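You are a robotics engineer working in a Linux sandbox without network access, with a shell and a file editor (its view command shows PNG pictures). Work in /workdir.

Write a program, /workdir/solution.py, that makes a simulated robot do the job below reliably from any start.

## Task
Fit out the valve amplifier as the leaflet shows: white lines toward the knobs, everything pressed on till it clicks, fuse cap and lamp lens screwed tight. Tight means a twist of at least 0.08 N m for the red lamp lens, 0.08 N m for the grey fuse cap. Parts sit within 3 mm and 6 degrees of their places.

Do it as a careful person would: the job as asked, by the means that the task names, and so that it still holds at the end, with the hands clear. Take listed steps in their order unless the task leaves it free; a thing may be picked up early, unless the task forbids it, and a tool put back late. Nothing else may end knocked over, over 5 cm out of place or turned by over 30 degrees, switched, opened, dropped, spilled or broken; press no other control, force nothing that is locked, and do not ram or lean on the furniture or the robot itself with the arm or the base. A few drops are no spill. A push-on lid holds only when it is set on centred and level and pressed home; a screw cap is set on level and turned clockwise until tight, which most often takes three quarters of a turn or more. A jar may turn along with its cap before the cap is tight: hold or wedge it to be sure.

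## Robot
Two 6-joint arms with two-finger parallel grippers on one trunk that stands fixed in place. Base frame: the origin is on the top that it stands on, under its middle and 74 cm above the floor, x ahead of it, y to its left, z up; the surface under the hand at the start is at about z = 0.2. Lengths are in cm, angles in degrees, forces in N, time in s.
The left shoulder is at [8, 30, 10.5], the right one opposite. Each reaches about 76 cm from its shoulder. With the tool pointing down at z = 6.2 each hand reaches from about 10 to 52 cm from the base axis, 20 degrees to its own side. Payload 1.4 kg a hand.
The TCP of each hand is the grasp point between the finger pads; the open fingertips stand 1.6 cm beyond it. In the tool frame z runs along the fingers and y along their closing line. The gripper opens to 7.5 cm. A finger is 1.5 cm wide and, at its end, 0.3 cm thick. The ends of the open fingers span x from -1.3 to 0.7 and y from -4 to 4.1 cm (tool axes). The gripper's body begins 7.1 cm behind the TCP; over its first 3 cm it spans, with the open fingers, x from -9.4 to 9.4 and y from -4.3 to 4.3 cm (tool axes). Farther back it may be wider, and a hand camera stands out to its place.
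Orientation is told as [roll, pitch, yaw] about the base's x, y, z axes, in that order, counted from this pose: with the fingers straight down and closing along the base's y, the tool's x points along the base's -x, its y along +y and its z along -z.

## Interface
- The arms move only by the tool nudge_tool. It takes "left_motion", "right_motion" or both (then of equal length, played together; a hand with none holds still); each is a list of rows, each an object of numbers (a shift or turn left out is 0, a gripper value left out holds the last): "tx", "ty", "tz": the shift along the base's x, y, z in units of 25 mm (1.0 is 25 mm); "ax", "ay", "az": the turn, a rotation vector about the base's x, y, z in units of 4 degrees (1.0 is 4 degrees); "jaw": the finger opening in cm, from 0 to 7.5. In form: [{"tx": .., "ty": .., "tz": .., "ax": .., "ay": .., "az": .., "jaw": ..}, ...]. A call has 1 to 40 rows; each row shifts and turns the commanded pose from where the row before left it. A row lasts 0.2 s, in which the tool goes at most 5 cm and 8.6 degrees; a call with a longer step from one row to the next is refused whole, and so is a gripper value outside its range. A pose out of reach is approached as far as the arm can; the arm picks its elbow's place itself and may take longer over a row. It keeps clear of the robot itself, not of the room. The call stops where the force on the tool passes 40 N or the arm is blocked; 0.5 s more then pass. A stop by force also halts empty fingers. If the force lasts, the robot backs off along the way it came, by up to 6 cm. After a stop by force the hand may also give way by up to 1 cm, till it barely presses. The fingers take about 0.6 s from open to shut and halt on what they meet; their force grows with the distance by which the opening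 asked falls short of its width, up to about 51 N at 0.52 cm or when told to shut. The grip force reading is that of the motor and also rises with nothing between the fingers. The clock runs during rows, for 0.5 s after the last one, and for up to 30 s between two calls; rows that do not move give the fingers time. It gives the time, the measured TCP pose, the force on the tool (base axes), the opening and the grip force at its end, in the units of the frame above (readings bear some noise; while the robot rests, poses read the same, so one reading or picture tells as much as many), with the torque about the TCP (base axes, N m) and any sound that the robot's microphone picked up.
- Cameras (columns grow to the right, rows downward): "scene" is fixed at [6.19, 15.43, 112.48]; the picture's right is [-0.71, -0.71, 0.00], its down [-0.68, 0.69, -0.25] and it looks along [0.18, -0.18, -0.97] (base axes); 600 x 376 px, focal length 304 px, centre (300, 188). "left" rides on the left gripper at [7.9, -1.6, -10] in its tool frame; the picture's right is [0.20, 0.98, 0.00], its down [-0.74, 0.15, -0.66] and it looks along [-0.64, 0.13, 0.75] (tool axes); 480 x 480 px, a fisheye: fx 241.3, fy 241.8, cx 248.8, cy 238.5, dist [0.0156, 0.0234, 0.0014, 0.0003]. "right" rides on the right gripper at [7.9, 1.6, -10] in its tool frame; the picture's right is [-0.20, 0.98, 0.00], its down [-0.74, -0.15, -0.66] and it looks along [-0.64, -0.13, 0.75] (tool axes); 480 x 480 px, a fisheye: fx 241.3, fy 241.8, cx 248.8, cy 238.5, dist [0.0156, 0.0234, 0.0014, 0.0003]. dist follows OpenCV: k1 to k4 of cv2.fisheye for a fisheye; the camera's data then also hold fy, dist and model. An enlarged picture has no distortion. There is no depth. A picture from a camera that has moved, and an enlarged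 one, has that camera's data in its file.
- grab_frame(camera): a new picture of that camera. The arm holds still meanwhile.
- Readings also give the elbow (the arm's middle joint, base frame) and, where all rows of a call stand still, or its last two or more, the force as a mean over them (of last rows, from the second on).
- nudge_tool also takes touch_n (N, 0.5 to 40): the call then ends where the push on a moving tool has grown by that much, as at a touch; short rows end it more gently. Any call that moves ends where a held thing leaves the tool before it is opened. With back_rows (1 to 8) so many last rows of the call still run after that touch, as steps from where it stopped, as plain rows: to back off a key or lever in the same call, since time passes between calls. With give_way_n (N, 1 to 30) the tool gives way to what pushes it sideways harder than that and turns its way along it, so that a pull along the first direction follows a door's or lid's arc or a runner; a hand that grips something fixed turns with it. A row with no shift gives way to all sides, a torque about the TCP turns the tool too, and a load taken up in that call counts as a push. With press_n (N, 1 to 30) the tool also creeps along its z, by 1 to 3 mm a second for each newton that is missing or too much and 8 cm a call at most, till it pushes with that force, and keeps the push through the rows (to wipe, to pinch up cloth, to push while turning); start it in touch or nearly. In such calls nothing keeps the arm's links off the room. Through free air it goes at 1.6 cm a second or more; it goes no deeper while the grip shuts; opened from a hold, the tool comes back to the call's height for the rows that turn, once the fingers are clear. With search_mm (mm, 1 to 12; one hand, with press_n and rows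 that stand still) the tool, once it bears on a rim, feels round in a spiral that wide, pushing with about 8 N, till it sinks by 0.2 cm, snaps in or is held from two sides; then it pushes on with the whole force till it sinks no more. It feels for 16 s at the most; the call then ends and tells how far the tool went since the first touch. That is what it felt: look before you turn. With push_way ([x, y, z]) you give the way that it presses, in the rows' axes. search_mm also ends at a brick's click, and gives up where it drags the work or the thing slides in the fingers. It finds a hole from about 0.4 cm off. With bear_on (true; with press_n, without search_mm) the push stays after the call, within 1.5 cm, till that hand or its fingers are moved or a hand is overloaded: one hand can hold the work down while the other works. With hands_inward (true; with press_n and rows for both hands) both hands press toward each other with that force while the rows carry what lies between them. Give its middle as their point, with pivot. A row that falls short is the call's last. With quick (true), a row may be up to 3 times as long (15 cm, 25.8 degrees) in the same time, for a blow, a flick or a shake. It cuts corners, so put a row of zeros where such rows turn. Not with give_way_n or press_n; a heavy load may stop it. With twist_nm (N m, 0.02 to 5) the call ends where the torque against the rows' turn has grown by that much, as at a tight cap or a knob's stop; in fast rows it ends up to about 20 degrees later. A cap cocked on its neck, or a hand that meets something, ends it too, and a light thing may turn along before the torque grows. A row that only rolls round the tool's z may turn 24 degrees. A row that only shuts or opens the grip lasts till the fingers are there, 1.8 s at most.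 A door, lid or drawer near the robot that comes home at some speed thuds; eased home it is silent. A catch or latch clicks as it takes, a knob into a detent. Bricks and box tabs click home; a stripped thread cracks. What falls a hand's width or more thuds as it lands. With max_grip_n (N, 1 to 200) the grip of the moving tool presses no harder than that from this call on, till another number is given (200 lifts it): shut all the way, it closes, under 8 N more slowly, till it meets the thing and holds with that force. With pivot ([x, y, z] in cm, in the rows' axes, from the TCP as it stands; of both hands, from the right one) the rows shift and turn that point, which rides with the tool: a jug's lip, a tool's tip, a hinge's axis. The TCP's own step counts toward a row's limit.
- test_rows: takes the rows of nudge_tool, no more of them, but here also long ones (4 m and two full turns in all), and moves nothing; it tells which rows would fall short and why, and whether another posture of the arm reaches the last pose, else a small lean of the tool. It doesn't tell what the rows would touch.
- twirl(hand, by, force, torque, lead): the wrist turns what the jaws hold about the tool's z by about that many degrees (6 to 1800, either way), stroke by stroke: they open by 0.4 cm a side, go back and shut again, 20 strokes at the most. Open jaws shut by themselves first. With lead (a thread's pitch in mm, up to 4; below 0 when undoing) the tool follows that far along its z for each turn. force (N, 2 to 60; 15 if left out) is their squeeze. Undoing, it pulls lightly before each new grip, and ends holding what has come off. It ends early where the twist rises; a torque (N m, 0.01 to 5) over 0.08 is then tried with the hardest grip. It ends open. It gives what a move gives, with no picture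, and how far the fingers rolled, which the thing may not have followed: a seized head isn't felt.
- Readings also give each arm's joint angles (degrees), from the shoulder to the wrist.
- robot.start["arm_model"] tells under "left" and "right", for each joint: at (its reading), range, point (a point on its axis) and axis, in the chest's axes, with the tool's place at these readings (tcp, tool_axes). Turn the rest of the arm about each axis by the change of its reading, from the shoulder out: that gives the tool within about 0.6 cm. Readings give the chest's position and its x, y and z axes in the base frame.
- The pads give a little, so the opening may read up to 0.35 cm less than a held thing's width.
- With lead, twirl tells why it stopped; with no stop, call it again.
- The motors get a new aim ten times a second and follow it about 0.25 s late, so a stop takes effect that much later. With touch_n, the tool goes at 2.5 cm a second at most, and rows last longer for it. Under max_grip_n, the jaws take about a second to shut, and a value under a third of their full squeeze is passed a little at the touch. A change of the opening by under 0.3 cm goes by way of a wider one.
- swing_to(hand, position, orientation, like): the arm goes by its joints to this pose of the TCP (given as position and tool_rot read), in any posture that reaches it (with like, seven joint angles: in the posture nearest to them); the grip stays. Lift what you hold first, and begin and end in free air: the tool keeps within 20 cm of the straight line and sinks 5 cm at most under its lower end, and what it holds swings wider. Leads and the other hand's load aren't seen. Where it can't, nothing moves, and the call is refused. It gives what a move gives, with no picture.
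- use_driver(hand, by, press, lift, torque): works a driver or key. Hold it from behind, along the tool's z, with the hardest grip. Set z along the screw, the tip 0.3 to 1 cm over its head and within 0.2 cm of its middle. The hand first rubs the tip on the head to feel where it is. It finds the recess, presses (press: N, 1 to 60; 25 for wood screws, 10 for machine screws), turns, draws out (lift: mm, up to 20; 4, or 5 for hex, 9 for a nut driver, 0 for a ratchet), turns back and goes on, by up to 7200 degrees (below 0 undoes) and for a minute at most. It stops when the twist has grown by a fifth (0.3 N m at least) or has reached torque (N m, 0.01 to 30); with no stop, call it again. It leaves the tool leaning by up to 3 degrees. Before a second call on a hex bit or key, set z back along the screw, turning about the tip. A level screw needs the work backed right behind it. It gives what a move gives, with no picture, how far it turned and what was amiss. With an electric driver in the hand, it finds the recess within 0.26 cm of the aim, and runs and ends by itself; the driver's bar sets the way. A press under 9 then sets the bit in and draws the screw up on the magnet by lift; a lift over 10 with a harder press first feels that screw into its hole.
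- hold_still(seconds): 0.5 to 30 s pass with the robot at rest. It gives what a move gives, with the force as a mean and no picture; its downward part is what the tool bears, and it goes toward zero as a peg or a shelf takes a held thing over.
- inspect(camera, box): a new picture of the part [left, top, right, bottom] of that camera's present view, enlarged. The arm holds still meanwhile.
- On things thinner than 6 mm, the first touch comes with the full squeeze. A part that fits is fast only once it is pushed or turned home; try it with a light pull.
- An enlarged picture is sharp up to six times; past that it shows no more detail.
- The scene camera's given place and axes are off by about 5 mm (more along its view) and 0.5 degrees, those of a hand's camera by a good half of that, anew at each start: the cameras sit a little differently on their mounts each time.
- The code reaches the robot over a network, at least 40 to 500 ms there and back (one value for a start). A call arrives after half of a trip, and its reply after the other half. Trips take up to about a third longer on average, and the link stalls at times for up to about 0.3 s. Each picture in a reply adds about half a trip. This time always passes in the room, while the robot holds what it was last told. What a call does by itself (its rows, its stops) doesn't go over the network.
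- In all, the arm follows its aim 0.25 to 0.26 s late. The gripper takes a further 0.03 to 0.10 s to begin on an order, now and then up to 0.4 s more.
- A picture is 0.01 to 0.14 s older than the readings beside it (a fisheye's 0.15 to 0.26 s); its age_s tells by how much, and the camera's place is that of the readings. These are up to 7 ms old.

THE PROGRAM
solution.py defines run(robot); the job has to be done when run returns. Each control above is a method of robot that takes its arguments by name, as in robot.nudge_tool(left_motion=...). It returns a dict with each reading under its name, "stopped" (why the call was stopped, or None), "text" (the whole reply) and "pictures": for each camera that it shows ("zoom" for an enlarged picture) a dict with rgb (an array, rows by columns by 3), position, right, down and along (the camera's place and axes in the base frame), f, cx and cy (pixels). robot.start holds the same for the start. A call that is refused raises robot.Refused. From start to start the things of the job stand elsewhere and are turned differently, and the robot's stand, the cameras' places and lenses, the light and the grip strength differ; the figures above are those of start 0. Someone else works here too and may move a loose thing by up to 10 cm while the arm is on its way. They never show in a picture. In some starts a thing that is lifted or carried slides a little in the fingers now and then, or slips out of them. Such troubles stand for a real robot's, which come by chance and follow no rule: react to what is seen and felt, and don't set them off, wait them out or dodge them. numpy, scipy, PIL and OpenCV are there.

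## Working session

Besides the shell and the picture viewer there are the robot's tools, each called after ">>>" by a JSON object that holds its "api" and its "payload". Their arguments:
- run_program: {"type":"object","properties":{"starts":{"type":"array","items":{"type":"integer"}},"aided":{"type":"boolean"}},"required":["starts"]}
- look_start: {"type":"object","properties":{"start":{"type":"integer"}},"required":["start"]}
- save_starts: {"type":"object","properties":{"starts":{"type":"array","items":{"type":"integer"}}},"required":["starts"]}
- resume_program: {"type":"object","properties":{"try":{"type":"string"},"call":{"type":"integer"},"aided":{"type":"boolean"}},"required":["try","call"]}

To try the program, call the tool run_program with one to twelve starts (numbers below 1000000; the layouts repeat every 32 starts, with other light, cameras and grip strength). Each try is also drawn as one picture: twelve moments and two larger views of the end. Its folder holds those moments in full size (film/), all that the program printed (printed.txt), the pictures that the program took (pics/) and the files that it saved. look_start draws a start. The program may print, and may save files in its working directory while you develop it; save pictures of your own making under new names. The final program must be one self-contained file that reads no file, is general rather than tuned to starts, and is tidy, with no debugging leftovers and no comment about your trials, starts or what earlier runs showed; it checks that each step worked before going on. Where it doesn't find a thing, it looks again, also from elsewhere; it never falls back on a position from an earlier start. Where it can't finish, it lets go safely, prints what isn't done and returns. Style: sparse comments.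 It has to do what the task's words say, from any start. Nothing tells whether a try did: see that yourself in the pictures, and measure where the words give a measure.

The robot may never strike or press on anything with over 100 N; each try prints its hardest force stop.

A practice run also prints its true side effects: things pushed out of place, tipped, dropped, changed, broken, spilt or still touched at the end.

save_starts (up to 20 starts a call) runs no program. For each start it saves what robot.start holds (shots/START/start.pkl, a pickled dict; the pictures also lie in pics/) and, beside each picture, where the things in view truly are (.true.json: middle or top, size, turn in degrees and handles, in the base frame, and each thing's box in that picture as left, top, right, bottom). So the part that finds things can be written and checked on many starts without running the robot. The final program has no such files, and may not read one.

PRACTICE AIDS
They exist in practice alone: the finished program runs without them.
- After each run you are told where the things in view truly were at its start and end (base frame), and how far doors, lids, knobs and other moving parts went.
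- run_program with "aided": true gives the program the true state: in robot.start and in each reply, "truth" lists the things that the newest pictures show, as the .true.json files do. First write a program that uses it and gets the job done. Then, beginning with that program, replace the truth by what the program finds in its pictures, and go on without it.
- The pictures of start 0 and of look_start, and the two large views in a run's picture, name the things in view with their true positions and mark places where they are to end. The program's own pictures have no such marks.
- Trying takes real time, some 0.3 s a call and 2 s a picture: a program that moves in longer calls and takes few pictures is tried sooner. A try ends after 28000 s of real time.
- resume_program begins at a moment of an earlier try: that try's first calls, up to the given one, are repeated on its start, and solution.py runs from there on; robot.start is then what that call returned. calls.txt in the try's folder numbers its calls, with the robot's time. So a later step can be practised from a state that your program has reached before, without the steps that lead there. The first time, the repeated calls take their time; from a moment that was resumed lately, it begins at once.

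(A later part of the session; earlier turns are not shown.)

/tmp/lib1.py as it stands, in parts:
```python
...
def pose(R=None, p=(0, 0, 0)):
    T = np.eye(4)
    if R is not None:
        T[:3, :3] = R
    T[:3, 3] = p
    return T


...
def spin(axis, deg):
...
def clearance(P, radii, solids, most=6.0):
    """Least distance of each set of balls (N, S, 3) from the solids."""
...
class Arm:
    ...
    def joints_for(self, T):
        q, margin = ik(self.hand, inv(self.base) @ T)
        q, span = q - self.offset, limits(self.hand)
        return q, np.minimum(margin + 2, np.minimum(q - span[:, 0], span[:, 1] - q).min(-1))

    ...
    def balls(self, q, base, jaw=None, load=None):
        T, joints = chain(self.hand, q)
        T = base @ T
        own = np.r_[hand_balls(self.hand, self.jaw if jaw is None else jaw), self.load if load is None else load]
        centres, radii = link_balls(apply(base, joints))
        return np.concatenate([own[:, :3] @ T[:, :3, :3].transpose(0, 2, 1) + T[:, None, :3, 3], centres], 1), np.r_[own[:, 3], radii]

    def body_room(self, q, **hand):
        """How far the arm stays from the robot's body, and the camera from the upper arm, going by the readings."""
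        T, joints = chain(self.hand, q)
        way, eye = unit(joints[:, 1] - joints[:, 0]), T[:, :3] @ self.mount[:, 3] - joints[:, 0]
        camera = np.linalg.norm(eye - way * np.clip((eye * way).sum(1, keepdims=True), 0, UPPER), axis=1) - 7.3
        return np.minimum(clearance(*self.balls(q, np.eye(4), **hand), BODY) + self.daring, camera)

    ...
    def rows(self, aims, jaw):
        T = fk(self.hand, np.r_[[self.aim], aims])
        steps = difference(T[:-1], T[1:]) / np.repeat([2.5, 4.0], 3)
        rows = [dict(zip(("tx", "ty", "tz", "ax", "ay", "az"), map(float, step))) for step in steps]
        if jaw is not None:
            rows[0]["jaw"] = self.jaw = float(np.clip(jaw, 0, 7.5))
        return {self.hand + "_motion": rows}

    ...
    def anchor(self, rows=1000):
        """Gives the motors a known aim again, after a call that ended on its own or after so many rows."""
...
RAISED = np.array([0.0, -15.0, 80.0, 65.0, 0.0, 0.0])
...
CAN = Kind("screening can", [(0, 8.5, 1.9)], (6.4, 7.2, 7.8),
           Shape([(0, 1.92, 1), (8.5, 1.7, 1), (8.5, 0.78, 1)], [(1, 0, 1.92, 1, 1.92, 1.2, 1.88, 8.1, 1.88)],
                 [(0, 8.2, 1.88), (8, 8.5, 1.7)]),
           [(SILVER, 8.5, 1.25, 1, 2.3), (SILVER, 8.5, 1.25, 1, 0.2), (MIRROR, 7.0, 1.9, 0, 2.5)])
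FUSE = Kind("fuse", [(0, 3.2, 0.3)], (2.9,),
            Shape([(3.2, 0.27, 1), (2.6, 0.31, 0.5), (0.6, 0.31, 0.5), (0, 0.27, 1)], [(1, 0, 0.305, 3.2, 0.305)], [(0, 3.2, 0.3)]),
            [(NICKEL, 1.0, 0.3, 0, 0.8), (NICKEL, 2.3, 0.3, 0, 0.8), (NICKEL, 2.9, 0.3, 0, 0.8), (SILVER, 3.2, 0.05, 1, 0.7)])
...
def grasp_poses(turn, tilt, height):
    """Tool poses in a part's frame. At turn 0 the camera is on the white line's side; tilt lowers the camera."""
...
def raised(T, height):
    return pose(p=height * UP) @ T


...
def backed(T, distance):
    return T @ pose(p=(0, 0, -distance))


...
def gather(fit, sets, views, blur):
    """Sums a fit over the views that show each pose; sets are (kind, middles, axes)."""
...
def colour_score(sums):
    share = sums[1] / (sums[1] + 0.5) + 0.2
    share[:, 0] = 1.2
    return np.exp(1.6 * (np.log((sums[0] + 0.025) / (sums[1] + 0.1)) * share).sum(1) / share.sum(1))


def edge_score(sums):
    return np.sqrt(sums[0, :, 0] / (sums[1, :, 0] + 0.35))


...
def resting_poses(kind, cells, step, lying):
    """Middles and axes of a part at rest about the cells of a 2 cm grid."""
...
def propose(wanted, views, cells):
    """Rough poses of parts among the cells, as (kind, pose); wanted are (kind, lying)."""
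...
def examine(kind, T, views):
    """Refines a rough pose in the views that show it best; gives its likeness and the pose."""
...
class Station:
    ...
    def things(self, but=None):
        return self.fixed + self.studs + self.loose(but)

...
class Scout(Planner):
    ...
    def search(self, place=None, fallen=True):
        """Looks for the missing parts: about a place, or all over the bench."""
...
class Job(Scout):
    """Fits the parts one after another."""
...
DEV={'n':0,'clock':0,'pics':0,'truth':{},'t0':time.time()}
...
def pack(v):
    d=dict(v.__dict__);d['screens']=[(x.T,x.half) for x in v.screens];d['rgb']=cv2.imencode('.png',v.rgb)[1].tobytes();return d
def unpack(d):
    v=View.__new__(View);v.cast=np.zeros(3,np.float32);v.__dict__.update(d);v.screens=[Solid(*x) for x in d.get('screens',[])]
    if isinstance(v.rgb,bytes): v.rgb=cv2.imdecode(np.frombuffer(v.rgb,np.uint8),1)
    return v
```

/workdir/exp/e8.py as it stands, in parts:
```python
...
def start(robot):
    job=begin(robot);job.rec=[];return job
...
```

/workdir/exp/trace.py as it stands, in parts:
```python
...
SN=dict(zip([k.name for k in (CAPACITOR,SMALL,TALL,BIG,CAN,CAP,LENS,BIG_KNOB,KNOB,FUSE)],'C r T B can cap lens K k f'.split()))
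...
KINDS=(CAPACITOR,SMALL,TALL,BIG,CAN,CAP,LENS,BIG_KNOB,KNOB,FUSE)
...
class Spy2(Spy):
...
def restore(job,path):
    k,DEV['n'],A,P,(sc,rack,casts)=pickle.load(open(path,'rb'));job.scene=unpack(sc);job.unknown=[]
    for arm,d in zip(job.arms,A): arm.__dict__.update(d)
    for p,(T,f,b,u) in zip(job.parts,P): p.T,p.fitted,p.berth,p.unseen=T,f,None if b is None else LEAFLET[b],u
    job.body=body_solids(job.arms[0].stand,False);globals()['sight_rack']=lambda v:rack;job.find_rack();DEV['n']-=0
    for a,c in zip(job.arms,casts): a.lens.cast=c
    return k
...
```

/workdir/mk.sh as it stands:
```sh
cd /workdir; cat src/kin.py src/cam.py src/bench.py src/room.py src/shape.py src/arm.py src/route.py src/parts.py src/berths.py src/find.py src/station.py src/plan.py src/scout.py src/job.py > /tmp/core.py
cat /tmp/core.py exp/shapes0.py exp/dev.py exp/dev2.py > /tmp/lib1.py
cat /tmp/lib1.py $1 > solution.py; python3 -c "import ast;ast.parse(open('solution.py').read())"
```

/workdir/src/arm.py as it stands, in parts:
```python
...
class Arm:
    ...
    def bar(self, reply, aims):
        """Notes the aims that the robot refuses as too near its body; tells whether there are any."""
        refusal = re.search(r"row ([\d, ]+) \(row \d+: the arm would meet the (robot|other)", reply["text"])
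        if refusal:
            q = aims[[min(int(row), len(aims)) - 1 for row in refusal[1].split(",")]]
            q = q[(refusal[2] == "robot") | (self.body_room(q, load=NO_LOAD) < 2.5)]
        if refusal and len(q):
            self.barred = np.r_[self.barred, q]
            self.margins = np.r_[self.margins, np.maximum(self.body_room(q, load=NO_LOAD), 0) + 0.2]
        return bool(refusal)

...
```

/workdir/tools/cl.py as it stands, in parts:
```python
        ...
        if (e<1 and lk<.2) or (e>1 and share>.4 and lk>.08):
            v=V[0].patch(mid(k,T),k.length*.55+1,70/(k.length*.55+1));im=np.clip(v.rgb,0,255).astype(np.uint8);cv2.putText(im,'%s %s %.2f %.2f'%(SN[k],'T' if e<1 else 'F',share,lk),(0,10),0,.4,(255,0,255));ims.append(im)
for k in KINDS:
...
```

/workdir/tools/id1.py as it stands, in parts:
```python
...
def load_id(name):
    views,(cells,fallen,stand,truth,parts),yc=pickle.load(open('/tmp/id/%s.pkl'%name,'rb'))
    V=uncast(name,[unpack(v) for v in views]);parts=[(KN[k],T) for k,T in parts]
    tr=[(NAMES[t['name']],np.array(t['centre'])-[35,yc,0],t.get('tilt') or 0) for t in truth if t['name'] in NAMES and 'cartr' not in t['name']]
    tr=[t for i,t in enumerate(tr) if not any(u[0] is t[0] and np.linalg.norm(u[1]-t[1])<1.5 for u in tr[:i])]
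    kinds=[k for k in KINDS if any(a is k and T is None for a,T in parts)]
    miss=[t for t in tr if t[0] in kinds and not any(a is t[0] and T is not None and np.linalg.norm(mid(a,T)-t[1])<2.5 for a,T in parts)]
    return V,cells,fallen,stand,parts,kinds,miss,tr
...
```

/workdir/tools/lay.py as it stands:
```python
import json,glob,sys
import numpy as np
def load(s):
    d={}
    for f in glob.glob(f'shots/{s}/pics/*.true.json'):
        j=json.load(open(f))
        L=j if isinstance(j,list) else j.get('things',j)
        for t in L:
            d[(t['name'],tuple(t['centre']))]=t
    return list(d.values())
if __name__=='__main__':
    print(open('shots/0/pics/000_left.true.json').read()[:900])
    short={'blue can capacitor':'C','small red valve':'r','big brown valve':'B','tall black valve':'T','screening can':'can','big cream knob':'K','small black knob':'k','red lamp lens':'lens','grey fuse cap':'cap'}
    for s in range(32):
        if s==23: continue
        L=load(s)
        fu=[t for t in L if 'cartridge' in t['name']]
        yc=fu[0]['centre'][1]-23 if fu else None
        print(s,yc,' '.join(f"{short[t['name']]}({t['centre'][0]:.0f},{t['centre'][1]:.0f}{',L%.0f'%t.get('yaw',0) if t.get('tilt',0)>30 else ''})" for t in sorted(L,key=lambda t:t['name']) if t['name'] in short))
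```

View /tmp/a.png

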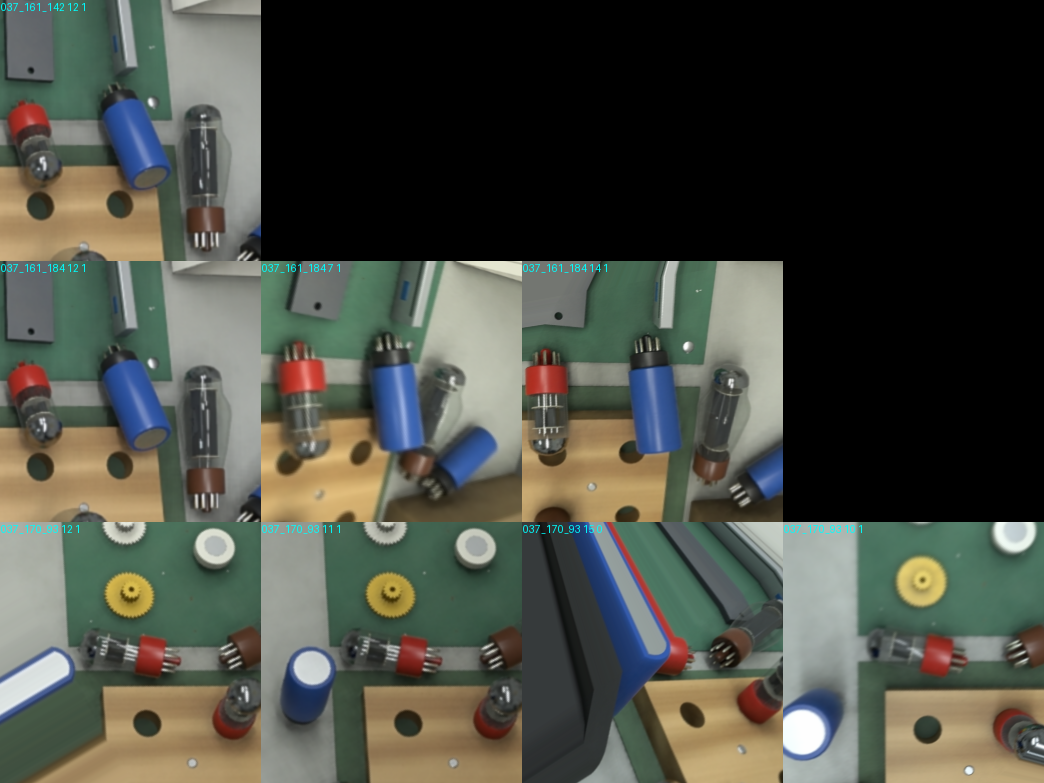

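```bash
cd /workdir; export OMP_NUM_THREADS=1; cat > tools/id5.py <<'E'
from id1 import *
name,kn,c=sys.argv[1],sys.argv[2],np.array(eval(sys.argv[3]),float)
V,cells,fallen,stand,parts,kinds,miss,tr=load_id(name)
k=next(k for k in KINDS if SN[k]==kn)
def W(k,T): return '%s %s az%.0f tilt%.0f'%(SN[k],np.round(mid(k,T),1),math.degrees(math.atan2(T[1,2],T[0,2])),math.degrees(math.acos(T[2,2])))
wanted=[(kind,lying) for kind in kinds for lying in (False,True) if kind is not FUSE and (fallen or kind.line or not lying)]
for a,T in propose(wanted,V,cells):
    if np.linalg.norm(mid(a,T)-c)<5 or a is k:
        s,U=examine(a,T,V)
        if s>.01: print(W(a,T),'->',W(a,U),'%.3f'%s)
if len(sys.argv)>4:
    az,tilt=eval(sys.argv[4]);R=spin(2,az)@spin(1,tilt);T=pose(R,c-R[:,2]*k.length/2)
    s,U=examine(k,T,V);print('true',W(k,U),s)
    m,ax=resting_poses(k,cells[np.linalg.norm((cells-c)[:,:2],axis=1)<4],1.0,True)
    m,ax=np.r_[[c],m],np.r_[[R[:,2]],ax]
    cs=colour_score(gather(colour_fit,[(k,m,ax)],V,.5)[0]);es=edge_score(gather(edge_fit,[(k,m,ax)],V,.5)[0])
    for i in [0]+list(np.argsort(-cs*es)[:8]): print(np.round(m[i],1),np.round(ax[i],2),'%.2f %.2f'%(cs[i],es[i]))
E
python3 tools/id5.py 037_161_184 C 10.7,35,2.7 -93,66; echo; python3 tools/id5.py 037_161_90 C 10.7,35,2.7 -93,66; echo; python3 tools/id5.py 037_170_93 r -10.4,35.4,1.5 174,92; grep verify runs/037_start170/log.txt | head -24 | cut -c1-150; cat src/shape.py | sed -n 75,155p
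```

```text
C [10.8 33.8  4.6] az0 tilt0 -> C [11.  33.7  4.4] az54 tilt6 0.077
C [23.2 25.2  4.6] az0 tilt0 -> C [23.1 25.   4.8] az-75 tilt6 0.017
C [-30.8 -11.8   4.6] az0 tilt0 -> C [-30.9 -12.1   4.6] az-143 tilt2 0.012
C [-27.2  38.8   4.6] az0 tilt0 -> C [-27.6  38.7   4.7] az-179 tilt3 0.016
C [-23.2 -44.2   4.6] az0 tilt0 -> C [-23.  -44.6   4.4] az-46 tilt5 0.016
C [ -2.2 -20.2   4.6] az0 tilt0 -> C [ -2.2 -20.9   4.6] az-61 tilt7 0.023
C [24.  25.5  1.8] az51 tilt90 -> C [23.9 25.5  1.7] az57 tilt90 0.016
C [22.  27.5  1.8] az17 tilt90 -> C [21.7 27.1  1.9] az25 tilt100 0.140
C [11.  35.5  1.8] az-51 tilt90 -> C [10.9 35.3  1.9] az-66 tilt89 0.189
C [-24.  -41.5   1.8] az-86 tilt90 -> C [-23.8 -41.8   1.6] az-87 tilt87 0.121
C [-24.  -45.5   1.8] az-86 tilt90 -> C [-23.8 -45.6   1.5] az-87 tilt84 0.138
C [11.  34.5  1.8] az17 tilt90 -> C [10.9 34.7  1.9] az17 tilt80 0.077
C [11.  32.5  2.6] az86 tilt113 -> C [11.3 32.6  3.1] az98 tilt109 0.089
C [21.  24.5  1.8] az34 tilt90 -> C [21.4 24.7  2. ] az46 tilt89 0.109
true C [10.8 34.9  2.6] az-83 tilt66 0.11427907295658928
[10.7 35.   2.7] [-0.05 -0.91  0.41] 0.15 0.52
[11.  35.5  1.8] [ 0.62 -0.78  0.  ] 0.27 0.43
[11.  36.5  1.8] [ 0.62 -0.78  0.  ] 0.22 0.43
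[10.  35.5  1.8] [ 0.62 -0.78  0.  ] 0.21 0.44
[12.  35.5  1.8] [ 0.37 -0.93  0.  ] 0.23 0.38
[11.  34.5  1.8] [0.96 0.29 0.  ] 0.23 0.36
[11.  36.5  1.8] [ 0.83 -0.56  0.  ] 0.18 0.42
[10.7 35.   2.7] [-0.05 -0.91  0.41] 0.15 0.52
[11.  34.5  1.8] [0.83 0.56 0.  ] 0.22 0.35

C [10.8 33.8  4.6] az0 tilt0 -> C [10.5 33.2  4.7] az-86 tilt5 0.062
C [ -1.2 -21.8   4.6] az0 tilt0 -> C [ -1.8 -21.3   4.1] az-65 tilt4 0.035
C [23.2 25.2  4.6] az0 tilt0 -> C [22.6 25.   4.6] az-67 tilt7 0.051
C [-27.2  38.8   4.6] az0 tilt0 -> C [-27.6  38.7   4.7] az156 tilt4 0.018
can [15.2 34.2  4.4] az0 tilt0 -> can [14.9 34.1  4.1] az-134 tilt3 0.132
C [23.  26.5  1.8] az34 tilt90 -> C [23.2 26.6  1.2] az36 tilt90 0.383
C [10.  35.5  1.8] az-51 tilt90 -> C [10.9 35.2  2.1] az-48 tilt82 0.118
C [-24.  -43.5   1.8] az-86 tilt90 -> C [-24.  -43.    1.9] az-89 tilt93 0.100
C [11.  34.5  1.8] az17 tilt90 -> C [10.8 34.7  2. ] az14 tilt83 0.072
C [12.  32.5  2.6] az86 tilt113 -> C [11.5 32.6  2.9] az98 tilt114 0.119
C [12.  35.5  1.8] az171 tilt90 -> C [12.  35.8  2. ] az-179 tilt85 0.030
C [20.  27.5  1.8] az0 tilt90 -> C [19.7 27.1  1.8] az-8 tilt83 0.041
true C [10.8 34.9  2.5] az-83 tilt66 0.12045246119094988
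[10.7 35.   2.7] [-0.05 -0.91  0.41] 0.13 0.53
[10.  35.5  1.8] [ 0.62 -0.78  0.  ] 0.32 0.44
[11.  36.5  1.8] [ 0.62 -0.78  0.  ] 0.29 0.44
[11.  36.5  1.8] [ 0.83 -0.56  0.  ] 0.28 0.43
[10.  35.5  1.8] [ 0.83 -0.56  0.  ] 0.26 0.38
[11.  33.5  1.8] [1. 0. 0.] 0.27 0.36
[11.  35.5  1.8] [ 0.62 -0.78  0.  ] 0.22 0.44
[10.  36.5  1.8] [ 0.96 -0.29  0.  ] 0.25 0.38
[11.  34.5  1.8] [0.96 0.29 0.  ] 0.26 0.36

r [-3.2 29.8  4.5] az0 tilt0 -> r [-3.  29.6  4.4] az-163 tilt1 0.366
r [ 0.2 36.2  4. ] az0 tilt0 -> r [-0.3 35.6  3.6] az38 tilt2 0.038
r [18.2 29.2  4. ] az0 tilt0 -> r [17.9 28.9  3.8] az26 tilt4 0.024
cap [-11.2  35.2   1.3] az0 tilt0 -> cap [-11.8  35.6   1.2] az72 tilt1 0.105
lens [-8.8 36.2  1.1] az0 tilt0 -> lens [-8.7 35.5  0.9] az141 tilt6 0.376
lens [-7.8 34.8  1.1] az0 tilt0 -> lens [-7.7 34.7  1. ] az-50 tilt6 0.124
lens [-9.8 34.8  1.1] az0 tilt0 -> lens [-9.  34.7  1.1] az-144 tilt2 0.132
r [-10.   35.5   1.6] az171 tilt90 -> r [-10.3  35.4   1.3] az167 tilt94 0.370
r [ 0.  36.5  1.6] az19 tilt90 -> r [ 0.3 36.5  1.3] az24 tilt83 0.117
r [-7.  35.5  1.6] az0 tilt90 -> r [-7.4 34.8  1.4] az-13 tilt85 0.140
r [-4.  29.5  3.5] az38 tilt90 -> r [-3.8 30.1  3.9] az39 tilt90 0.029
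r [-10.   33.5   2.6] az114 tilt116 -> r [-9.7 34.2  2.5] az121 tilt123 0.084
r [18.  29.5  1.6] az19 tilt90 -> r [18.1 30.1  1.4] az31 tilt88 0.096
r [-29.   -3.5   1.6] az-152 tilt90 -> r [-28.6  -3.4   1.6] az-150 tilt82 0.043
r [-27.   30.5   1.6] az57 tilt90 -> r [-27.2  30.6   1.6] az58 tilt90 0.078
true r [-10.3  35.4   1.3] az167 tilt94 0.3636586775070008
[-10.4  35.4   1.5] [-0.99  0.1  -0.03] 0.60 0.50
[-10.4  35.4   1.5] [-0.99  0.1  -0.03] 0.60 0.50
[-10.   35.5   1.6] [-0.99  0.16  0.  ] 0.47 0.49
[-10.   35.5   1.6] [-0.99 -0.16  0.  ] 0.38 0.44
[-11.   35.5   1.6] [-0.99 -0.16  0.  ] 0.42 0.38
[-11.   35.5   1.6] [-0.99  0.16  0.  ] 0.36 0.42
[-11.   34.5   1.6] [-0.99  0.16  0.  ] 0.35 0.41
[-11.   34.5   1.6] [-0.88  0.48  0.  ] 0.36 0.36
[-10.   34.5   1.6] [-0.99  0.16  0.  ] 0.28 0.42
[96 164s p38]     verify 1 C[-17.5 31.1 4.5] proof 0.40 (68/53) sh [-.16 .12 -.08]  ERR[-.2 .3 .0] tilt0/0 yaw-157
[99 168s p39]     verify 1 cap[-5.7 -18.8 1.2] proof 0.33 (77/42) sh [.00 -.00 .16]  ERR[.1 .0 -.0] tilt1/0
[102 172s p40]     verify 1 can[21.0 -33.1 4.3] proof 0.44 (78/31) sh [.04 -.03 .05]  ERR[.1 -.1 .1] tilt0/0
[105 177s p41]     verify 1 f[-9.7 22.8 1.8] proof 0.25 (75/24) sh [-.01 .10 .15]  ERR[-.1 -.0 .0] tilt2/0
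[108 182s p42]     verify 1 B[19.6 31.1 2.1]L32 proof 0.20 (56/26) sh [.22 .10 -.34]  ERR[.3 .1 -.0] tilt81/84
[112 186s p43]     verify 1 B[1.6 36.9 2.1]L24 proof 0.05 (24/3) sh [-.30 -.05 -.18]  ERR[.5 .3 -.1] tilt84/82
[115 190s p44]     verify 2 B[1.6 36.9 2.1]L24 proof 0.03 (24/9) sh [.09 .05 -.07] [.09 .10 -.02]  ERR[.1 .1 -.0] tilt85/82
[118 196s p45]     verify 1 T[-21.0 21.2 5.1] proof -0.27 (28/3) sh [.02 -.07 -.03]  ERR[-2.5 -1.1 3.4] tilt4/88 yaw-17
[121 199s p46]     verify 1 T[-23.3 20.7 1.8]L-163 proof 0.12 (38/26) sh [-.06 .13 -.07]  ERR[-.1 .3 .0] tilt87/88
[124 202s p47]     verify 1 r[-27.2 30.6 1.6]L58 proof -0.23 (20/4) sh [.09 .08 .07]  ERR[-17.2 -5.5 .1] tilt88/92
[128 208s p48]     verify 1 r[-28.6 -3.4 1.6]L-150 proof -0.30 (24/1) sh [-.09 -.18 .09]  ERR[-26.5 -33.7 -2.7] tilt80/0
[146 237s p56]     verify 1 r[13.7 10.3 4.0] proof -0.56 (17/0) sh [.03 .05 -.09]  ERR[16.9 -19.1 -.5] tilt1/0 yaw7
[190 314s p76]     verify 1 r[-9.9 33.5 2.7]L116 proof -0.26 (21/1) sh [-.08 .22 .26]  ERR[.4 -1.5 1.3] tilt120/92
[193 320s p77]     verify 1 r[-29.7 -23.6 4.0] proof -0.48 (16/1) sh [-.28 .02 .04]  ERR[-27.1 -53.1 -.5] tilt2/0 yaw7
[196 323s p78]     verify 1 r[-26.4 -2.9 4.0] proof -0.26 (25/5) sh [-.16 .19 -.42]  ERR[-23.6 -32.1 -.5] tilt0/0 yaw7
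[377 644s p123]     verify 1 r[-9.9 34.3 2.7]L122 proof -0.13 (23/3) sh [.02 .02 -.06]  ERR[.3 -1.3 1.2] tilt113/92
[381 648s p124]     verify 1 r[6.6 -6.1 10.1] proof -0.40 (27/1) sh [-.27 .17 -.13]  ERR[5.4 -18.4 -.2] tilt1/0 yaw-180
[424 720s p146]     verify 1 r[-33.0 -.2 4.0] proof -0.43 (20/1) sh [.01 -.13 -.13]  ERR[-33.7 -13.0 -6.3] tilt2/0 yaw180
[427 725s p147]     verify 1 r[3.3 14.4 10.1] proof -0.42 (19/2) sh [-.15 .28 -.11]  ERR[2.2 2.3 -.2] tilt3/0 yaw180
[431 730s p148]     verify 1 r[-23.8 28.8 1.6]L-58 proof -0.47 (16/1) sh [-.20 -.03 -.02]  ERR[-14.3 -5.8 .1] tilt93/92
[472 804s p168]     verify 1 r[-33.4 -5.9 4.0] proof -0.36 (20/3) sh [-.01 -.08 .19]  ERR[-34.2 -18.6 -6.3] tilt1/0 yaw180
[475 809s p169]     verify 1 r[-27.1 18.7 4.0] proof -0.47 (15/1) sh [-.21 .02 -.13]  ERR[-17.1 -16.6 2.5] tilt2/92 yaw-174
[478 812s p170]     verify 1 r[3.1 14.3 10.1] proof -0.34 (29/1) sh [-.04 -.05 -.12]  ERR[2.2 1.6 -.2] tilt1/0 yaw-180
[481 816s p171]     verify 1 r[-10.0 33.7 2.6]L114 proof -0.25 (23/0) sh [.02 .24 -.06]  ERR[.4 -1.3 1.1] tilt115/92
    pixels = step * view.scale(P.mean(0))
    grid = (uv[:, None, None] + ahead[:, None, None] * np.arange(-span - 1, span + 2)[:, None, None]
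            + aside[:, None, None] * np.array([-1, 0, 1])[:, None] * max(1.5, 2 / pixels))
    tone = view.tones(grid, 0.7 * pixels).mean(2)
    return np.linalg.norm((tone[:, 2:] - tone[:, :-2]) / tone.mean(1, keepdims=True), axis=-1) / min(1.0, pixels)


def align(shape, views, T, known, reaches, spacing=0.2):
    """Moves a shape's pose onto the edges in the views; known(T) is what else is known, as weighted misfits.

    Each view may be off by its doubt. Returns the pose, the share of the outline that lies on edges,
    and how far the shape appears shifted in each view."""
    rng = np.random.default_rng(0)
    span, size, share = 10, 6 + 3 * len(views), 0.0
    doubt = np.repeat([view.doubt for view in views], 3)
    shifts = np.zeros(size - 6)
    for reach in reaches:
        J, rises, weights = [], [], []
        for k, view in enumerate(views):
            P, across, weight = (a[0] for a in shape.outline(T[None, :3, 3], T[None, :3, 2], view.eye, spacing))
            ok = (weight > 0) & view.sees(P)
            if ok.sum() > 5:
                P, across = P[ok], across[ok]
                step = max(reach / span, 0.4 / view.scale(P.mean(0)))
                rises.append(edge_profiles(view, P + shifts[3 * k:3 * k + 3], across, step, span))
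                J.append(np.c_[across, np.radians(np.cross(P - T[:3, 3], across)), np.kron(np.eye(len(views))[k], across)] / step)
                weights.append(weight[ok])
        if not J:
            return T, 0.0, shifts.reshape(-1, 3)
        J, rise, weight = np.concatenate(J), np.concatenate(rises), np.concatenate(weights)
        before, mid, after, rows = rise[:, :-2], rise[:, 1:-1], rise[:, 2:], np.arange(len(J))
        crest = (mid >= before) & (mid > after)
        at = np.arange(1 - span, span) + crest * 0.5 * (before - after) / (before - 2 * mid + after - 1e-9)
        strength = crest * mid / (0.5 * mid + 0.5 * mid.max(1, keepdims=True) + 0.04)
        miss = known(T)
        K = np.stack([known(nudged(T, d)) - miss for d in np.eye(6) * 0.01], 1) / 0.01
        K, miss = block_diag(K, np.diag(1 / doubt)), np.r_[miss, shifts / doubt]
        damping = (J.T @ J / len(J) + np.eye(size) * 0.1) / span ** 2
        spread = np.linalg.inv(K.T @ K + 8 * damping)
        x = -spread @ K.T @ miss
        if reach > 0.15:
            grid = np.arange(-span, span + 0.1, 0.5)
            gain = (strength[:, :, None] * np.exp(-0.5 * ((at[:, :, None] - grid) / 1.4) ** 2)).max(1)
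            gain[:, [0, -1]] = 0
            for _ in range(6):
                tries = x + rng.normal(size=(250, size)) @ np.linalg.cholesky(spread).T
                tries[0] = x
                cell = np.clip(np.rint((tries @ J.T + span) * 2), 0, len(grid) - 1).astype(int)
                score = gain[rows, cell] @ weight - 0.5 * ((tries @ K.T + miss) ** 2).sum(1)
                best = tries[np.argsort(-score)[:20]]
                x, spread = best[:8].mean(0), 0.4 * spread + 0.6 * np.cov(best.T)
        for width in (2.5, 2.0, 1.5, 1.2, 1.2):
            pull = strength * np.exp(-0.5 * ((at - (J @ x)[:, None]) / width) ** 2)
            aim, trust = at[rows, pull.argmax(1)], pull.max(1) * weight
            x = np.linalg.solve(0.3 * (J.T * trust) @ J + K.T @ K + damping, 0.3 * (J.T * trust) @ aim - K.T @ miss)
        T, shifts, share = nudged(T, x), shifts + x[6:], trust.sum() / weight.sum()
    return T, share, shifts.reshape(-1, 3)


def white_line(kind, views, T):
    """The turn about its axis that brings a pose's x onto the part's white line, or None; and the sides seen bare."""
    low, high, radius = kind.line
    angle, s = np.meshgrid(np.radians(np.arange(360)), np.linspace(low, high, 24), indexing="ij")
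    p = np.stack([radius * np.cos(angle), radius * np.sin(angle), s])
    P, half = apply(T, np.moveaxis(p, 0, -1)), round(math.degrees(0.18 / radius))
    best, turn, bare = 0.0, None, np.zeros(360, bool)
    for view in views:
        d = apply(inv(T), view.eye)[:, None, None] - p
        square = (d[0] * p[0] + d[1] * p[1]) / np.hypot(d[0], d[1]) / radius
        seen = (square > 0.25) & ~kind.shape.hidden(p, d) & view.sees(P)
        tone = np.log(view.tones(view.project(P), 0.7).min(-1))
        rise = (np.roll(tone, -4, 0) - np.roll(tone, 4, 0)) * (np.roll(seen, -4, 0) & np.roll(seen, 4, 0))
        rise = rise.sum(1) / np.maximum((rise != 0).sum(1), 5)
        score = np.sqrt(np.maximum(np.roll(rise, half), 0) * np.maximum(-np.roll(rise, -half), 0))
        top, plain = score.argmax(), (seen & (square > 0.35)).sum(1) >= 8
        bare |= np.roll(plain, half + 4) & np.roll(plain, -half - 4) & (view.scale(T[:3, 3]) > 22)
        if score[top] > 0.4 and score[top] * square[top, 0] > best:
            around = np.arange(-5, 6)
            pull = np.maximum(score[(top + around) % 360] - 0.6 * score[top], 0)
            best, turn = score[top] * square[top, 0], (top + pull @ around / pull.sum() + 180) % 360 - 180
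    return turn, bare
```

```bash
cd /workdir; grep -v "SNAG" runs/037_start163/log.txt | awk -F'[[ ]' '($2>=296 && $2<=372)' | sed 's/TEXT test_rows None//; s/would fall short//; s/the arm would meet//' | cut -c1-170 | grep -v "study" | head -60; echo;  grep -v "SNAG" runs/034_start131/log.txt | grep -A22 "study can\[-21" | sed 's/TEXT test_rows None//; s/would fall short//; s/the arm would meet//' | grep -v "study\|reg \|measure" | cut -c1-170 | head -24
```

```text
[297 483s p73]   IN can True
[297 483s p73]   SEATED can [-.0 .0 -.0] yaw  tilt 0 fitted True
[297 483s p73] STEP 5 can cpu38 real659
[298 483s p74]  pick can[-22.1 -25.5 4.3] left turn60 tilt70 h7.8 jaw+0.7 cost 18.2
[304 497s p75]     pick 1 [.13 .00 -.00][.0 -1.7 .0] proof 0.16 (60/11) sh [-.12 -.03 .12]  ERR[-.2 -.0 .0] tilt2/0
[305 497s p75]    ['left hand : row 5, 6 (row 5:  the other arm; short by 0.7 cm and 0.0 degrees; another posture of the arm reaches the last pose)']
[306 497s p76]  pick can[-21.9 -25.4 4.3] right turn100 tilt10 h6.4 jaw+1.3 cost 21.4 RELAY
[309 507s p76]    ["right hand : row 9 (row 9:  the robot's body; short by 1.2 cm and 2.0 degrees; no clear posture reaches the last pose from here)"]
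[310 507s p77]  pick can[-21.9 -25.4 4.3] right turn-170 tilt10 h6.4 jaw+1.3 cost 23.7 RELAY
[311 507s p77]    ["right hand : row 12 (row 12:  the robot's body; short by 1.4 cm and 4.0 degrees; no clear posture reaches the last pose from here)"]
[312 507s p78]  pick can[-21.9 -25.4 4.3] right turn110 tilt10 h7.2 jaw+2.4 cost 26.4 RELAY
[313 507s p78]    ["right hand : row 9 (row 9:  the robot's body; short by 0.6 cm and 1.0 degrees; no clear posture reaches the last pose from here; it does with the tool
[314 507s p79]  pick can[-21.9 -25.4 4.3] right turn-170 tilt10 h6.4 jaw+1.3 cost 30.4 RELAY
[315 507s p79]    ["right hand : row 12 (row 12:  the robot's body; short by 1.4 cm and 4.0 degrees; no clear posture reaches the last pose from here)"]
[316 507s p80]  pick can[-21.9 -25.4 4.3] right turn110 tilt10 h7.2 jaw+2.4 cost 33.0 RELAY
[317 507s p80]    ["right hand : row 9 (row 9:  the robot's body; short by 0.6 cm and 1.0 degrees; no clear posture reaches the last pose from here; it does with the tool
[318 507s p81]  pick can[-21.9 -25.4 4.3] right turn-170 tilt10 h6.4 jaw+1.3 cost 34.9 RELAY
[319 507s p81]    ["right hand : row 12 (row 12:  the robot's body; short by 1.4 cm and 4.0 degrees; no clear posture reaches the last pose from here)"]
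[320 507s p82]  pick can[-21.9 -25.4 4.3] right turn110 tilt10 h7.2 jaw+2.4 cost 37.5 RELAY
[321 507s p82]    ["right hand : row 9 (row 9:  the robot's body; short by 0.6 cm and 1.0 degrees; no clear posture reaches the last pose from here; it does with the tool
[322 507s p83]  pick can[-21.9 -25.4 4.3] right turn-170 tilt10 h6.4 jaw+1.3 cost 39.4 RELAY
[323 507s p83]    ["right hand : row 12 (row 12:  the robot's body; short by 1.4 cm and 4.0 degrees; no clear posture reaches the last pose from here)"]
[324 507s p84]  pick can[-21.9 -25.4 4.3] right turn110 tilt10 h7.2 jaw+2.4 cost 42.0 RELAY
[325 507s p84]    ["right hand : row 9 (row 9:  the robot's body; short by 0.6 cm and 1.0 degrees; no clear posture reaches the last pose from here; it does with the tool
[326 507s p85]  pick can[-21.9 -25.4 4.3] right turn-170 tilt10 h6.4 jaw+1.3 cost 43.9 RELAY
[327 507s p85]    ["right hand : row 12 (row 12:  the robot's body; short by 1.4 cm and 4.0 degrees; no clear posture reaches the last pose from here)"]
[328 507s p86]  pick can[-21.9 -25.4 4.3] right turn110 tilt10 h7.2 jaw+2.4 cost 46.6 RELAY
[329 507s p86]    ["right hand : row 9 (row 9:  the robot's body; short by 0.6 cm and 1.0 degrees; no clear posture reaches the last pose from here; it does with the tool
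[330 507s p87]  pick can[-21.9 -25.4 4.3] right turn-170 tilt10 h6.4 jaw+1.3 cost 48.4 RELAY
[331 507s p87]    ["right hand : row 12 (row 12:  the robot's body; short by 1.4 cm and 4.0 degrees; no clear posture reaches the last pose from here)"]
[332 507s p88]  pick can[-21.9 -25.4 4.3] right turn110 tilt10 h7.2 jaw+2.4 cost 51.1 RELAY
[333 507s p88]    ["right hand : row 9 (row 9:  the robot's body; short by 0.6 cm and 1.0 degrees; no clear posture reaches the last pose from here; it does with the tool
[334 507s p89]  pick can[-21.9 -25.4 4.3] right turn-170 tilt10 h6.4 jaw+1.3 cost 52.9 RELAY
[335 507s p89]    ["right hand : row 12 (row 12:  the robot's body; short by 1.4 cm and 4.0 degrees; no clear posture reaches the last pose from here)"]
[336 507s p90]  pick can[-21.9 -25.4 4.3] right turn110 tilt10 h7.2 jaw+2.4 cost 55.6 RELAY
[337 507s p90]    ["right hand : row 9 (row 9:  the robot's body; short by 0.6 cm and 1.0 degrees; no clear posture reaches the last pose from here; it does with the tool
[338 507s p91]  pick can[-21.9 -25.4 4.3] right turn-170 tilt10 h6.4 jaw+1.3 cost 57.4 RELAY
[339 507s p91]    ["right hand : row 12 (row 12:  the robot's body; short by 1.4 cm and 4.0 degrees; no clear posture reaches the last pose from here)"]
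[340 507s p92]  pick can[-21.9 -25.4 4.3] right turn110 tilt10 h7.2 jaw+2.4 cost 60.1 RELAY
[341 507s p92]    ["right hand : row 9 (row 9:  the robot's body; short by 0.6 cm and 1.0 degrees; no clear posture reaches the last pose from here; it does with the tool
[342 507s p93]  pick can[-21.9 -25.4 4.3] right turn-170 tilt10 h6.4 jaw+1.3 cost 61.9 RELAY
[343 507s p93]    ["right hand : row 12 (row 12:  the robot's body; short by 1.4 cm and 4.0 degrees; no clear posture reaches the last pose from here)"]
[344 507s p94]  pick can[-21.9 -25.4 4.3] right turn110 tilt10 h7.2 jaw+2.4 cost 64.6 RELAY
[345 507s p94]    ["right hand : row 9 (row 9:  the robot's body; short by 0.6 cm and 1.0 degrees; no clear posture reaches the last pose from here; it does with the tool
[346 507s p95]  pick can[-21.9 -25.4 4.3] right turn-170 tilt10 h6.4 jaw+1.3 cost 66.4 RELAY
[347 507s p95]    ["right hand : row 12 (row 12:  the robot's body; short by 1.4 cm and 4.0 degrees; no clear posture reaches the last pose from here)"]
[348 507s p96]  pick can[-21.9 -25.4 4.3] right turn110 tilt10 h7.2 jaw+2.4 cost 69.1 RELAY
[349 507s p96]    ["right hand : row 9 (row 9:  the robot's body; short by 0.6 cm and 1.0 degrees; no clear posture reaches the last pose from here; it does with the tool
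[350 507s p97]  pick can[-21.9 -25.4 4.3] right turn-170 tilt10 h6.4 jaw+1.3 cost 70.9 RELAY
[351 507s p97]    ["right hand : row 12 (row 12:  the robot's body; short by 1.4 cm and 4.0 degrees; no clear posture reaches the last pose from here)"]
[352 507s p98]  pick can[-21.9 -25.4 4.3] right turn110 tilt10 h7.2 jaw+2.4 cost 73.6 RELAY
[353 507s p98]    ["right hand : row 9 (row 9:  the robot's body; short by 0.6 cm and 1.0 degrees; no clear posture reaches the last pose from here; it does with the tool
[353 507s p98] FAILED 5 the right arm would come too near the robot's body
[353 507s p98] STEP 6 B cpu79 real773
[358 566s p100]     line True -69.6 unseen 0 tilt82/83
[358 566s p100]  pick B[-22.0 19.2 1.8]L84 left turn160 tilt-60 h7.7 jaw+2.4 cost 14.4
[361 571s p101]     pick 1 [-.00 -.02 .12][-1.2 .1 -.0] proof 0.15 (53/21) sh [-.02 .00 .28]  ERR[.0 .1 -.2] tilt83/83
[366 579s p101]   grip 4.22 True
[367 581s p101]   seat the rack[-3 29]50 turn161 tilt-60 h7.7

[294 443s p80]  pick can[-21.9 -25.4 4.3] right turn110 tilt10 h7.2 jaw+2.4 cost 21.0 RELAY
[295 443s p80]    ["right hand : row 8 (row 8:  the robot's body; short by 0.7 cm and 1.0 degrees; no clear posture reaches the last pose from here; it does with the tool
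[296 443s p81]  pick can[-21.9 -25.4 4.3] right turn-170 tilt10 h6.4 jaw+1.3 cost 25.5 RELAY
[297 443s p81]    ["right hand : row 12 (row 12:  the robot's body; short by 1.4 cm and 4.0 degrees; no clear posture reaches the last pose from here)"]
[298 443s p82]  pick can[-21.9 -25.4 4.3] right turn110 tilt10 h7.2 jaw+2.4 cost 28.4 RELAY
[299 443s p82]    ["right hand : row 8 (row 8:  the robot's body; short by 0.7 cm and 1.0 degrees; no clear posture reaches the last pose from here; it does with the tool
[300 443s p83]  pick can[-21.9 -25.4 4.3] right turn-170 tilt10 h6.4 jaw+1.3 cost 32.4 RELAY
[301 443s p83]    ["right hand : row 12 (row 12:  the robot's body; short by 1.6 cm and 5.0 degrees; no clear posture reaches the last pose from here)"]
[302 443s p84]  pick can[-21.9 -25.4 4.2] right turn110 tilt10 h7.2 jaw+2.4 cost 32.8 RELAY
[303 443s p84]    ["right hand : row 8 (row 8:  the robot's body; short by 0.5 cm and 1.0 degrees; no clear posture reaches the last pose from here; it does with the tool
[304 443s p85]  pick can[-21.9 -25.4 4.2] right turn-170 tilt10 h6.4 jaw+1.3 cost 36.8 RELAY
[305 443s p85]    ["right hand : row 12 (row 12:  the robot's body; short by 1.5 cm and 5.0 degrees; no clear posture reaches the last pose from here)"]
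[306 443s p86]  pick can[-21.9 -25.5 4.2] right turn110 tilt10 h7.2 jaw+2.4 cost 37.4 RELAY
[307 443s p86]    ["right hand : row 8 (row 8:  the robot's body; short by 0.7 cm and 1.0 degrees; no clear posture reaches the last pose from here; it does with the tool
[308 443s p87]  pick can[-21.9 -25.5 4.2] right turn-170 tilt10 h6.4 jaw+1.3 cost 41.3 RELAY
[309 443s p87]    ["right hand : row 12 (row 12:  the robot's body; short by 1.5 cm and 5.0 degrees; no clear posture reaches the last pose from here)"]
[310 443s p88]  pick can[-21.9 -25.5 4.2] left turn60 tilt70 h7.9 jaw+0.7 cost 41.9 RELAY
[314 465s p89]     pick 1 [-.01 .02 .00][.3 .1 .0] proof 0.30 (74/12) sh [-.27 -.00 .12]  ERR[-.0 .0 -.1] tilt0/0
[317 467s p89]    ['left hand : row 5, 6 (row 5:  the other arm; short by 0.3 cm and 0.0 degrees; another posture of the arm reaches the last pose)']
[320 475s p90]  pick can[-21.9 -25.5 4.2] right turn110 tilt10 h7.2 jaw+2.4 cost 42.3 RELAY
[321 475s p90]    ["right hand : row 8 (row 8:  the robot's body; short by 0.7 cm and 1.0 degrees; no clear posture reaches the last pose from here; it does with the tool
[322 475s p91]  pick can[-21.9 -25.5 4.2] right turn-170 tilt10 h6.4 jaw+1.3 cost 45.7 RELAY
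[323 475s p91]    ["right hand : row 12 (row 12:  the robot's body; short by 1.5 cm and 5.0 degrees; no clear posture reaches the last pose from here)"]
[324 475s p92]  pick can[-21.9 -25.5 4.1] left turn60 tilt70 h7.9 jaw+0.7 cost 46.2 RELAY
```

```bash
cd /workdir; cat tools/pl.py tools/l7.py; cat exp/dev.py | head -60; ls runs/037_start163/state*; grep -h "pick can\[-2[12].* -25" runs/*start{3,35,67,99}/log.txt 2>/dev/null | cut -c1-150 | tail
```

```text
import sys;sys.path[:0]=['tools']
from sv import *
import lay
SN=dict(zip((CAPACITOR,SMALL,TALL,BIG,CAN,CAP,LENS,BIG_KNOB,KNOB,FUSE),'C r T B can cap lens K k f'.split()))
class R: pass
def make(n,cls,flip=False):
    r=R();r.start=pickle.load(open('shots/%d/start.pkl'%n,'rb'));st=cls(r);stand=pose(p=(-35,-YC[n],0));st.body=body_solids(stand,False);st.fixed=chassis_solids()+bench_solids()+st.body;st.unknown=[];st.rack=[Berth('the rack',None,RACK_HOLE,p,-1.4,1.4,hold='rest') for p in RACK_HOLES]
    for a in st.arms: a.stand=stand;a.set_error(np.zeros(18));a.q=a.links=a.aim=a.parked
    st.parts=[]
    for t in lay.load(n):
        if t['name'] in NAMES and 'cartr' not in t['name']:
            if flip and (t.get('tilt') or 0)>75: t['yaw']+=180
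            k,T,_=tpose(t,YC[n]);p=Part(k);p.T=T;st.parts.append(p)
    p=Part(FUSE);p.T=pose(p=(-9.6,23,.2));st.parts.append(p);return st
if __name__=='__main__':
  for n in [int(a) for a in sys.argv[1:]] or YC:
    st=make(n,Planner);o=[];t=time.process_time()
    for b in LEAFLET:
        L=[(st.plan_grasp(p,b),p) for p in st.parts if p.kind is b.kind and not p.fitted]
        if not L: p=Part(b.kind);st.parts.append(p)
        else:
            (c,arm,G,jaw),p=min(L,key=lambda x:x[0][0])
            if c>9 or (c>4.5 and p.upright): o.append('%s%s(%.0f,%.0f)%.1f'%(SN[b.kind],'' if p.upright else 'L%d'%math.degrees(math.atan2(p.T[1,2],p.T[0,2])),*p.middle[:2],c))
        p.T=b.T;p.fitted=True
        if b.hold=='screw':
            try: a,T=st.plan_strokes(p,b);o.append('[%s%d t%d]'%(a.hand[0],5*len(T)-5,round(math.degrees(math.acos(-T[0,2,2])))))
            except Snag: o.append('[NO]')
    print(n,YC[n],'%.0fs'%(time.process_time()-t),*o,flush=True)
from pl import *
from multiprocessing import Pool
def one(n):
  rng=np.random.default_rng(n);o={}
  for trial in range(4):
    st=make(n,Job)
    for a in st.arms: a.q=a.links=a.aim=a.parked=swung(a,95,0);a.set_error(ERROR_MEAN+rng.normal(size=18)*ERROR_SPREAD*np.r_[[1.2]*6,[0]*12])
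    for p in st.parts:
        if min(np.linalg.norm((p.middle-a.shoulder)[:2]) for a in st.arms)<14:
            st.aim_for(p,berth_of(p.kind));(c,arm,G,jaw),rests=st.plan(p)
            s='%.1f%s'%(c,'R' if rests else '')
            if arm: q=arm.joints_for(p.T@G)[0][None];s+='%s(%.1f/%.1f)'%(arm.hand[0],arm.body_room(q,jaw=jaw)[0],st.room(arm,q,st.body,jaw=jaw)[0] if 0 else clearance(*arm.balls(q+arm.offset,arm.base,jaw=jaw),st.body)[0])
            o.setdefault('%s%s'%(SN[p.kind],np.round(p.middle[:2]+(35,YC[n]))),[]).append(s)
  return n,o
if __name__=='__main__':
  for n,o in Pool(2).map(one,[3,4,6,7,9,10,11,13,14,15,16,17,21,25,27,28,30,31],1):
    for k,s in o.items(): print(n,k,*s)


import time, pickle, builtins, os, sys, traceback
np.set_printoptions(precision=2,suppress=True,linewidth=220)
def log(*a):
    with open('log.txt','a') as f: builtins.print('[%d %.0fs p%d]'%(DEV['n'],DEV['clock'],DEV['pics']),*a,file=f)
DEV={'n':0,'clock':0,'pics':0,'truth':{},'t0':time.time()}
class Spy:
    def __init__(self,robot):
        self.r=robot;self.start=robot.start;self.Refused=robot.Refused
        DEV['last']=robot.start.get('truth')
    def __getattr__(self,k):
        def f(**kw):
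            DEV['n']+=1
            try: r=getattr(self.r,k)(**kw)
            except self.Refused as e: log('REFUSED',k,e);raise
            DEV['clock']=r.get('clock',DEV['clock']);DEV['pics']+=len(r['pictures'])
            if r['pictures']: DEV['last']=r.get('truth')
            else:
                x=[l for l in r['text'].split('\n') if not l.startswith(('clock','left_','right_','chest','head')) and 'joints allow' not in l and 'stops so far' not in l and 'every row' not in l]
                if x or r['stopped']: log('  TEXT',k,r['stopped'],x)
            return r
        return f
runs/037_start163/state00.pkl
runs/037_start163/state01.pkl
runs/037_start163/state02.pkl
runs/037_start163/state03.pkl
runs/037_start163/state04.pkl
runs/037_start163/state05.pkl
runs/037_start163/state06.pkl
runs/037_start163/state07.pkl
runs/037_start163/state08.pkl
runs/037_start163/state09.pkl
runs/037_start163/state10.pkl
runs/037_start163/state11.pkl
runs/037_start163/state12.pkl
runs/037_start163/state13.pkl
runs/037_start163/state14.pkl
[346 545s p87]  pick can[-21.9 -25.4 4.4] right turn-170 tilt10 h6.4 jaw+1.3 cost 23.4 RELAY
[350 554s p88]  pick can[-21.9 -25.4 4.4] left turn60 tilt70 h7.8 jaw+0.7 cost 25.6
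[361 573s p90]  pick can[-21.9 -25.4 4.4] left turn60 tilt70 h7.8 jaw+0.7 cost 28.6
[374 586s p92]  pick can[-21.9 -25.4 4.4] right turn110 tilt10 h7.2 jaw+2.4 cost 29.3 RELAY
[378 596s p93]  pick can[-21.9 -25.4 4.4] right turn-170 tilt10 h6.4 jaw+1.3 cost 29.3 RELAY
[380 596s p94]  pick can[-21.9 -25.4 4.4] left turn60 tilt70 h7.8 jaw+0.7 cost 31.6
[391 616s p96]  pick can[-21.9 -25.4 4.4] right turn-170 tilt10 h6.4 jaw+1.3 cost 33.8 RELAY
[395 626s p97]  pick can[-21.9 -25.4 4.4] right turn110 tilt10 h7.2 jaw+2.4 cost 33.8 RELAY
[397 626s p98]  pick can[-21.9 -25.4 4.4] left turn60 tilt70 h7.8 jaw+0.7 cost 34.6
[408 647s p100]  pick can[-21.9 -25.4 4.4] left turn60 tilt70 h7.8 jaw+0.7 cost 37.6
```

```bash
cd /workdir; cp exp/trace.py exp/x2.py; cat >> exp/x2.py <<'E'

def run(robot):
    DEV['start']=163;spy=Spy2(robot);spy.start=dict(robot.start,pictures=pickle.load(open('/workdir/shots/0/start.pkl','rb'))['pictures'])
    job=Job(spy)
    for a in job.arms: a.lens=unpack(pack(a.lens))
    restore(job,'/workdir/runs/037_start163/state05.pkl')
    part=next(p for p in job.parts if p.kind is CAN and not p.fitted);out=[]
    turn,tilt,h=np.meshgrid(np.arange(-180,180,5.),np.arange(-90,91,5.),(6.4,7.2,7.9),indexing='ij')
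    G=grasp_poses(turn,tilt,h).reshape(-1,4,4);T=part.T@G;jaw=5.0
    for arm in job.arms:
        arm.anchor();arm.jaw=jaw;arm.daring=0
        q,m=arm.joints_for(np.array([backed(T,CAN.standoff),T,raised(T,1.5),raised(T,3.0)]))
        ok=np.flatnonzero((m[1]>3)&(m.min(0)>1))
        real=np.min([clearance(*arm.balls(q[j,ok]+arm.offset,arm.base),job.things(part)) for j in range(4)],0)
        body=np.array([arm.body_room(q[j,ok]) for j in range(4)]).T
        keep=(real>-.5)&(body.min(1)>-3);ok,body,real=ok[keep],body[keep],real[keep]
        print(arm.hand,len(ok))
        for i in np.argsort(-body.min(1))[:110]:
            k=ok[i];a=q[0,k];hi=a+(RAISED-a)*(0,1,1,1,.7,0)
            aims=np.r_[np.linspace(arm.aim,hi,13)[1:],np.linspace(hi,a,13)[1:],q[1:,k]]
            text=robot.test_rows(**arm.rows(aims,jaw))['text']
            r=re.search(r"row ([\d, ]+) \(row \d+: ([^;]*); short by ([\d.]+)",text)
            bad=[int(x) for x in r[1].split(',')] if r else []
            out.append((arm.hand,turn.ravel()[k],tilt.ravel()[k],h.ravel()[k],q[:,k],m[:,k],body[i],real[i],bad,r and r[2]))
    pickle.dump(out,open('probe.pkl','wb'))
E
sh mk.sh exp/x2.py
```

```text
(no output)
```

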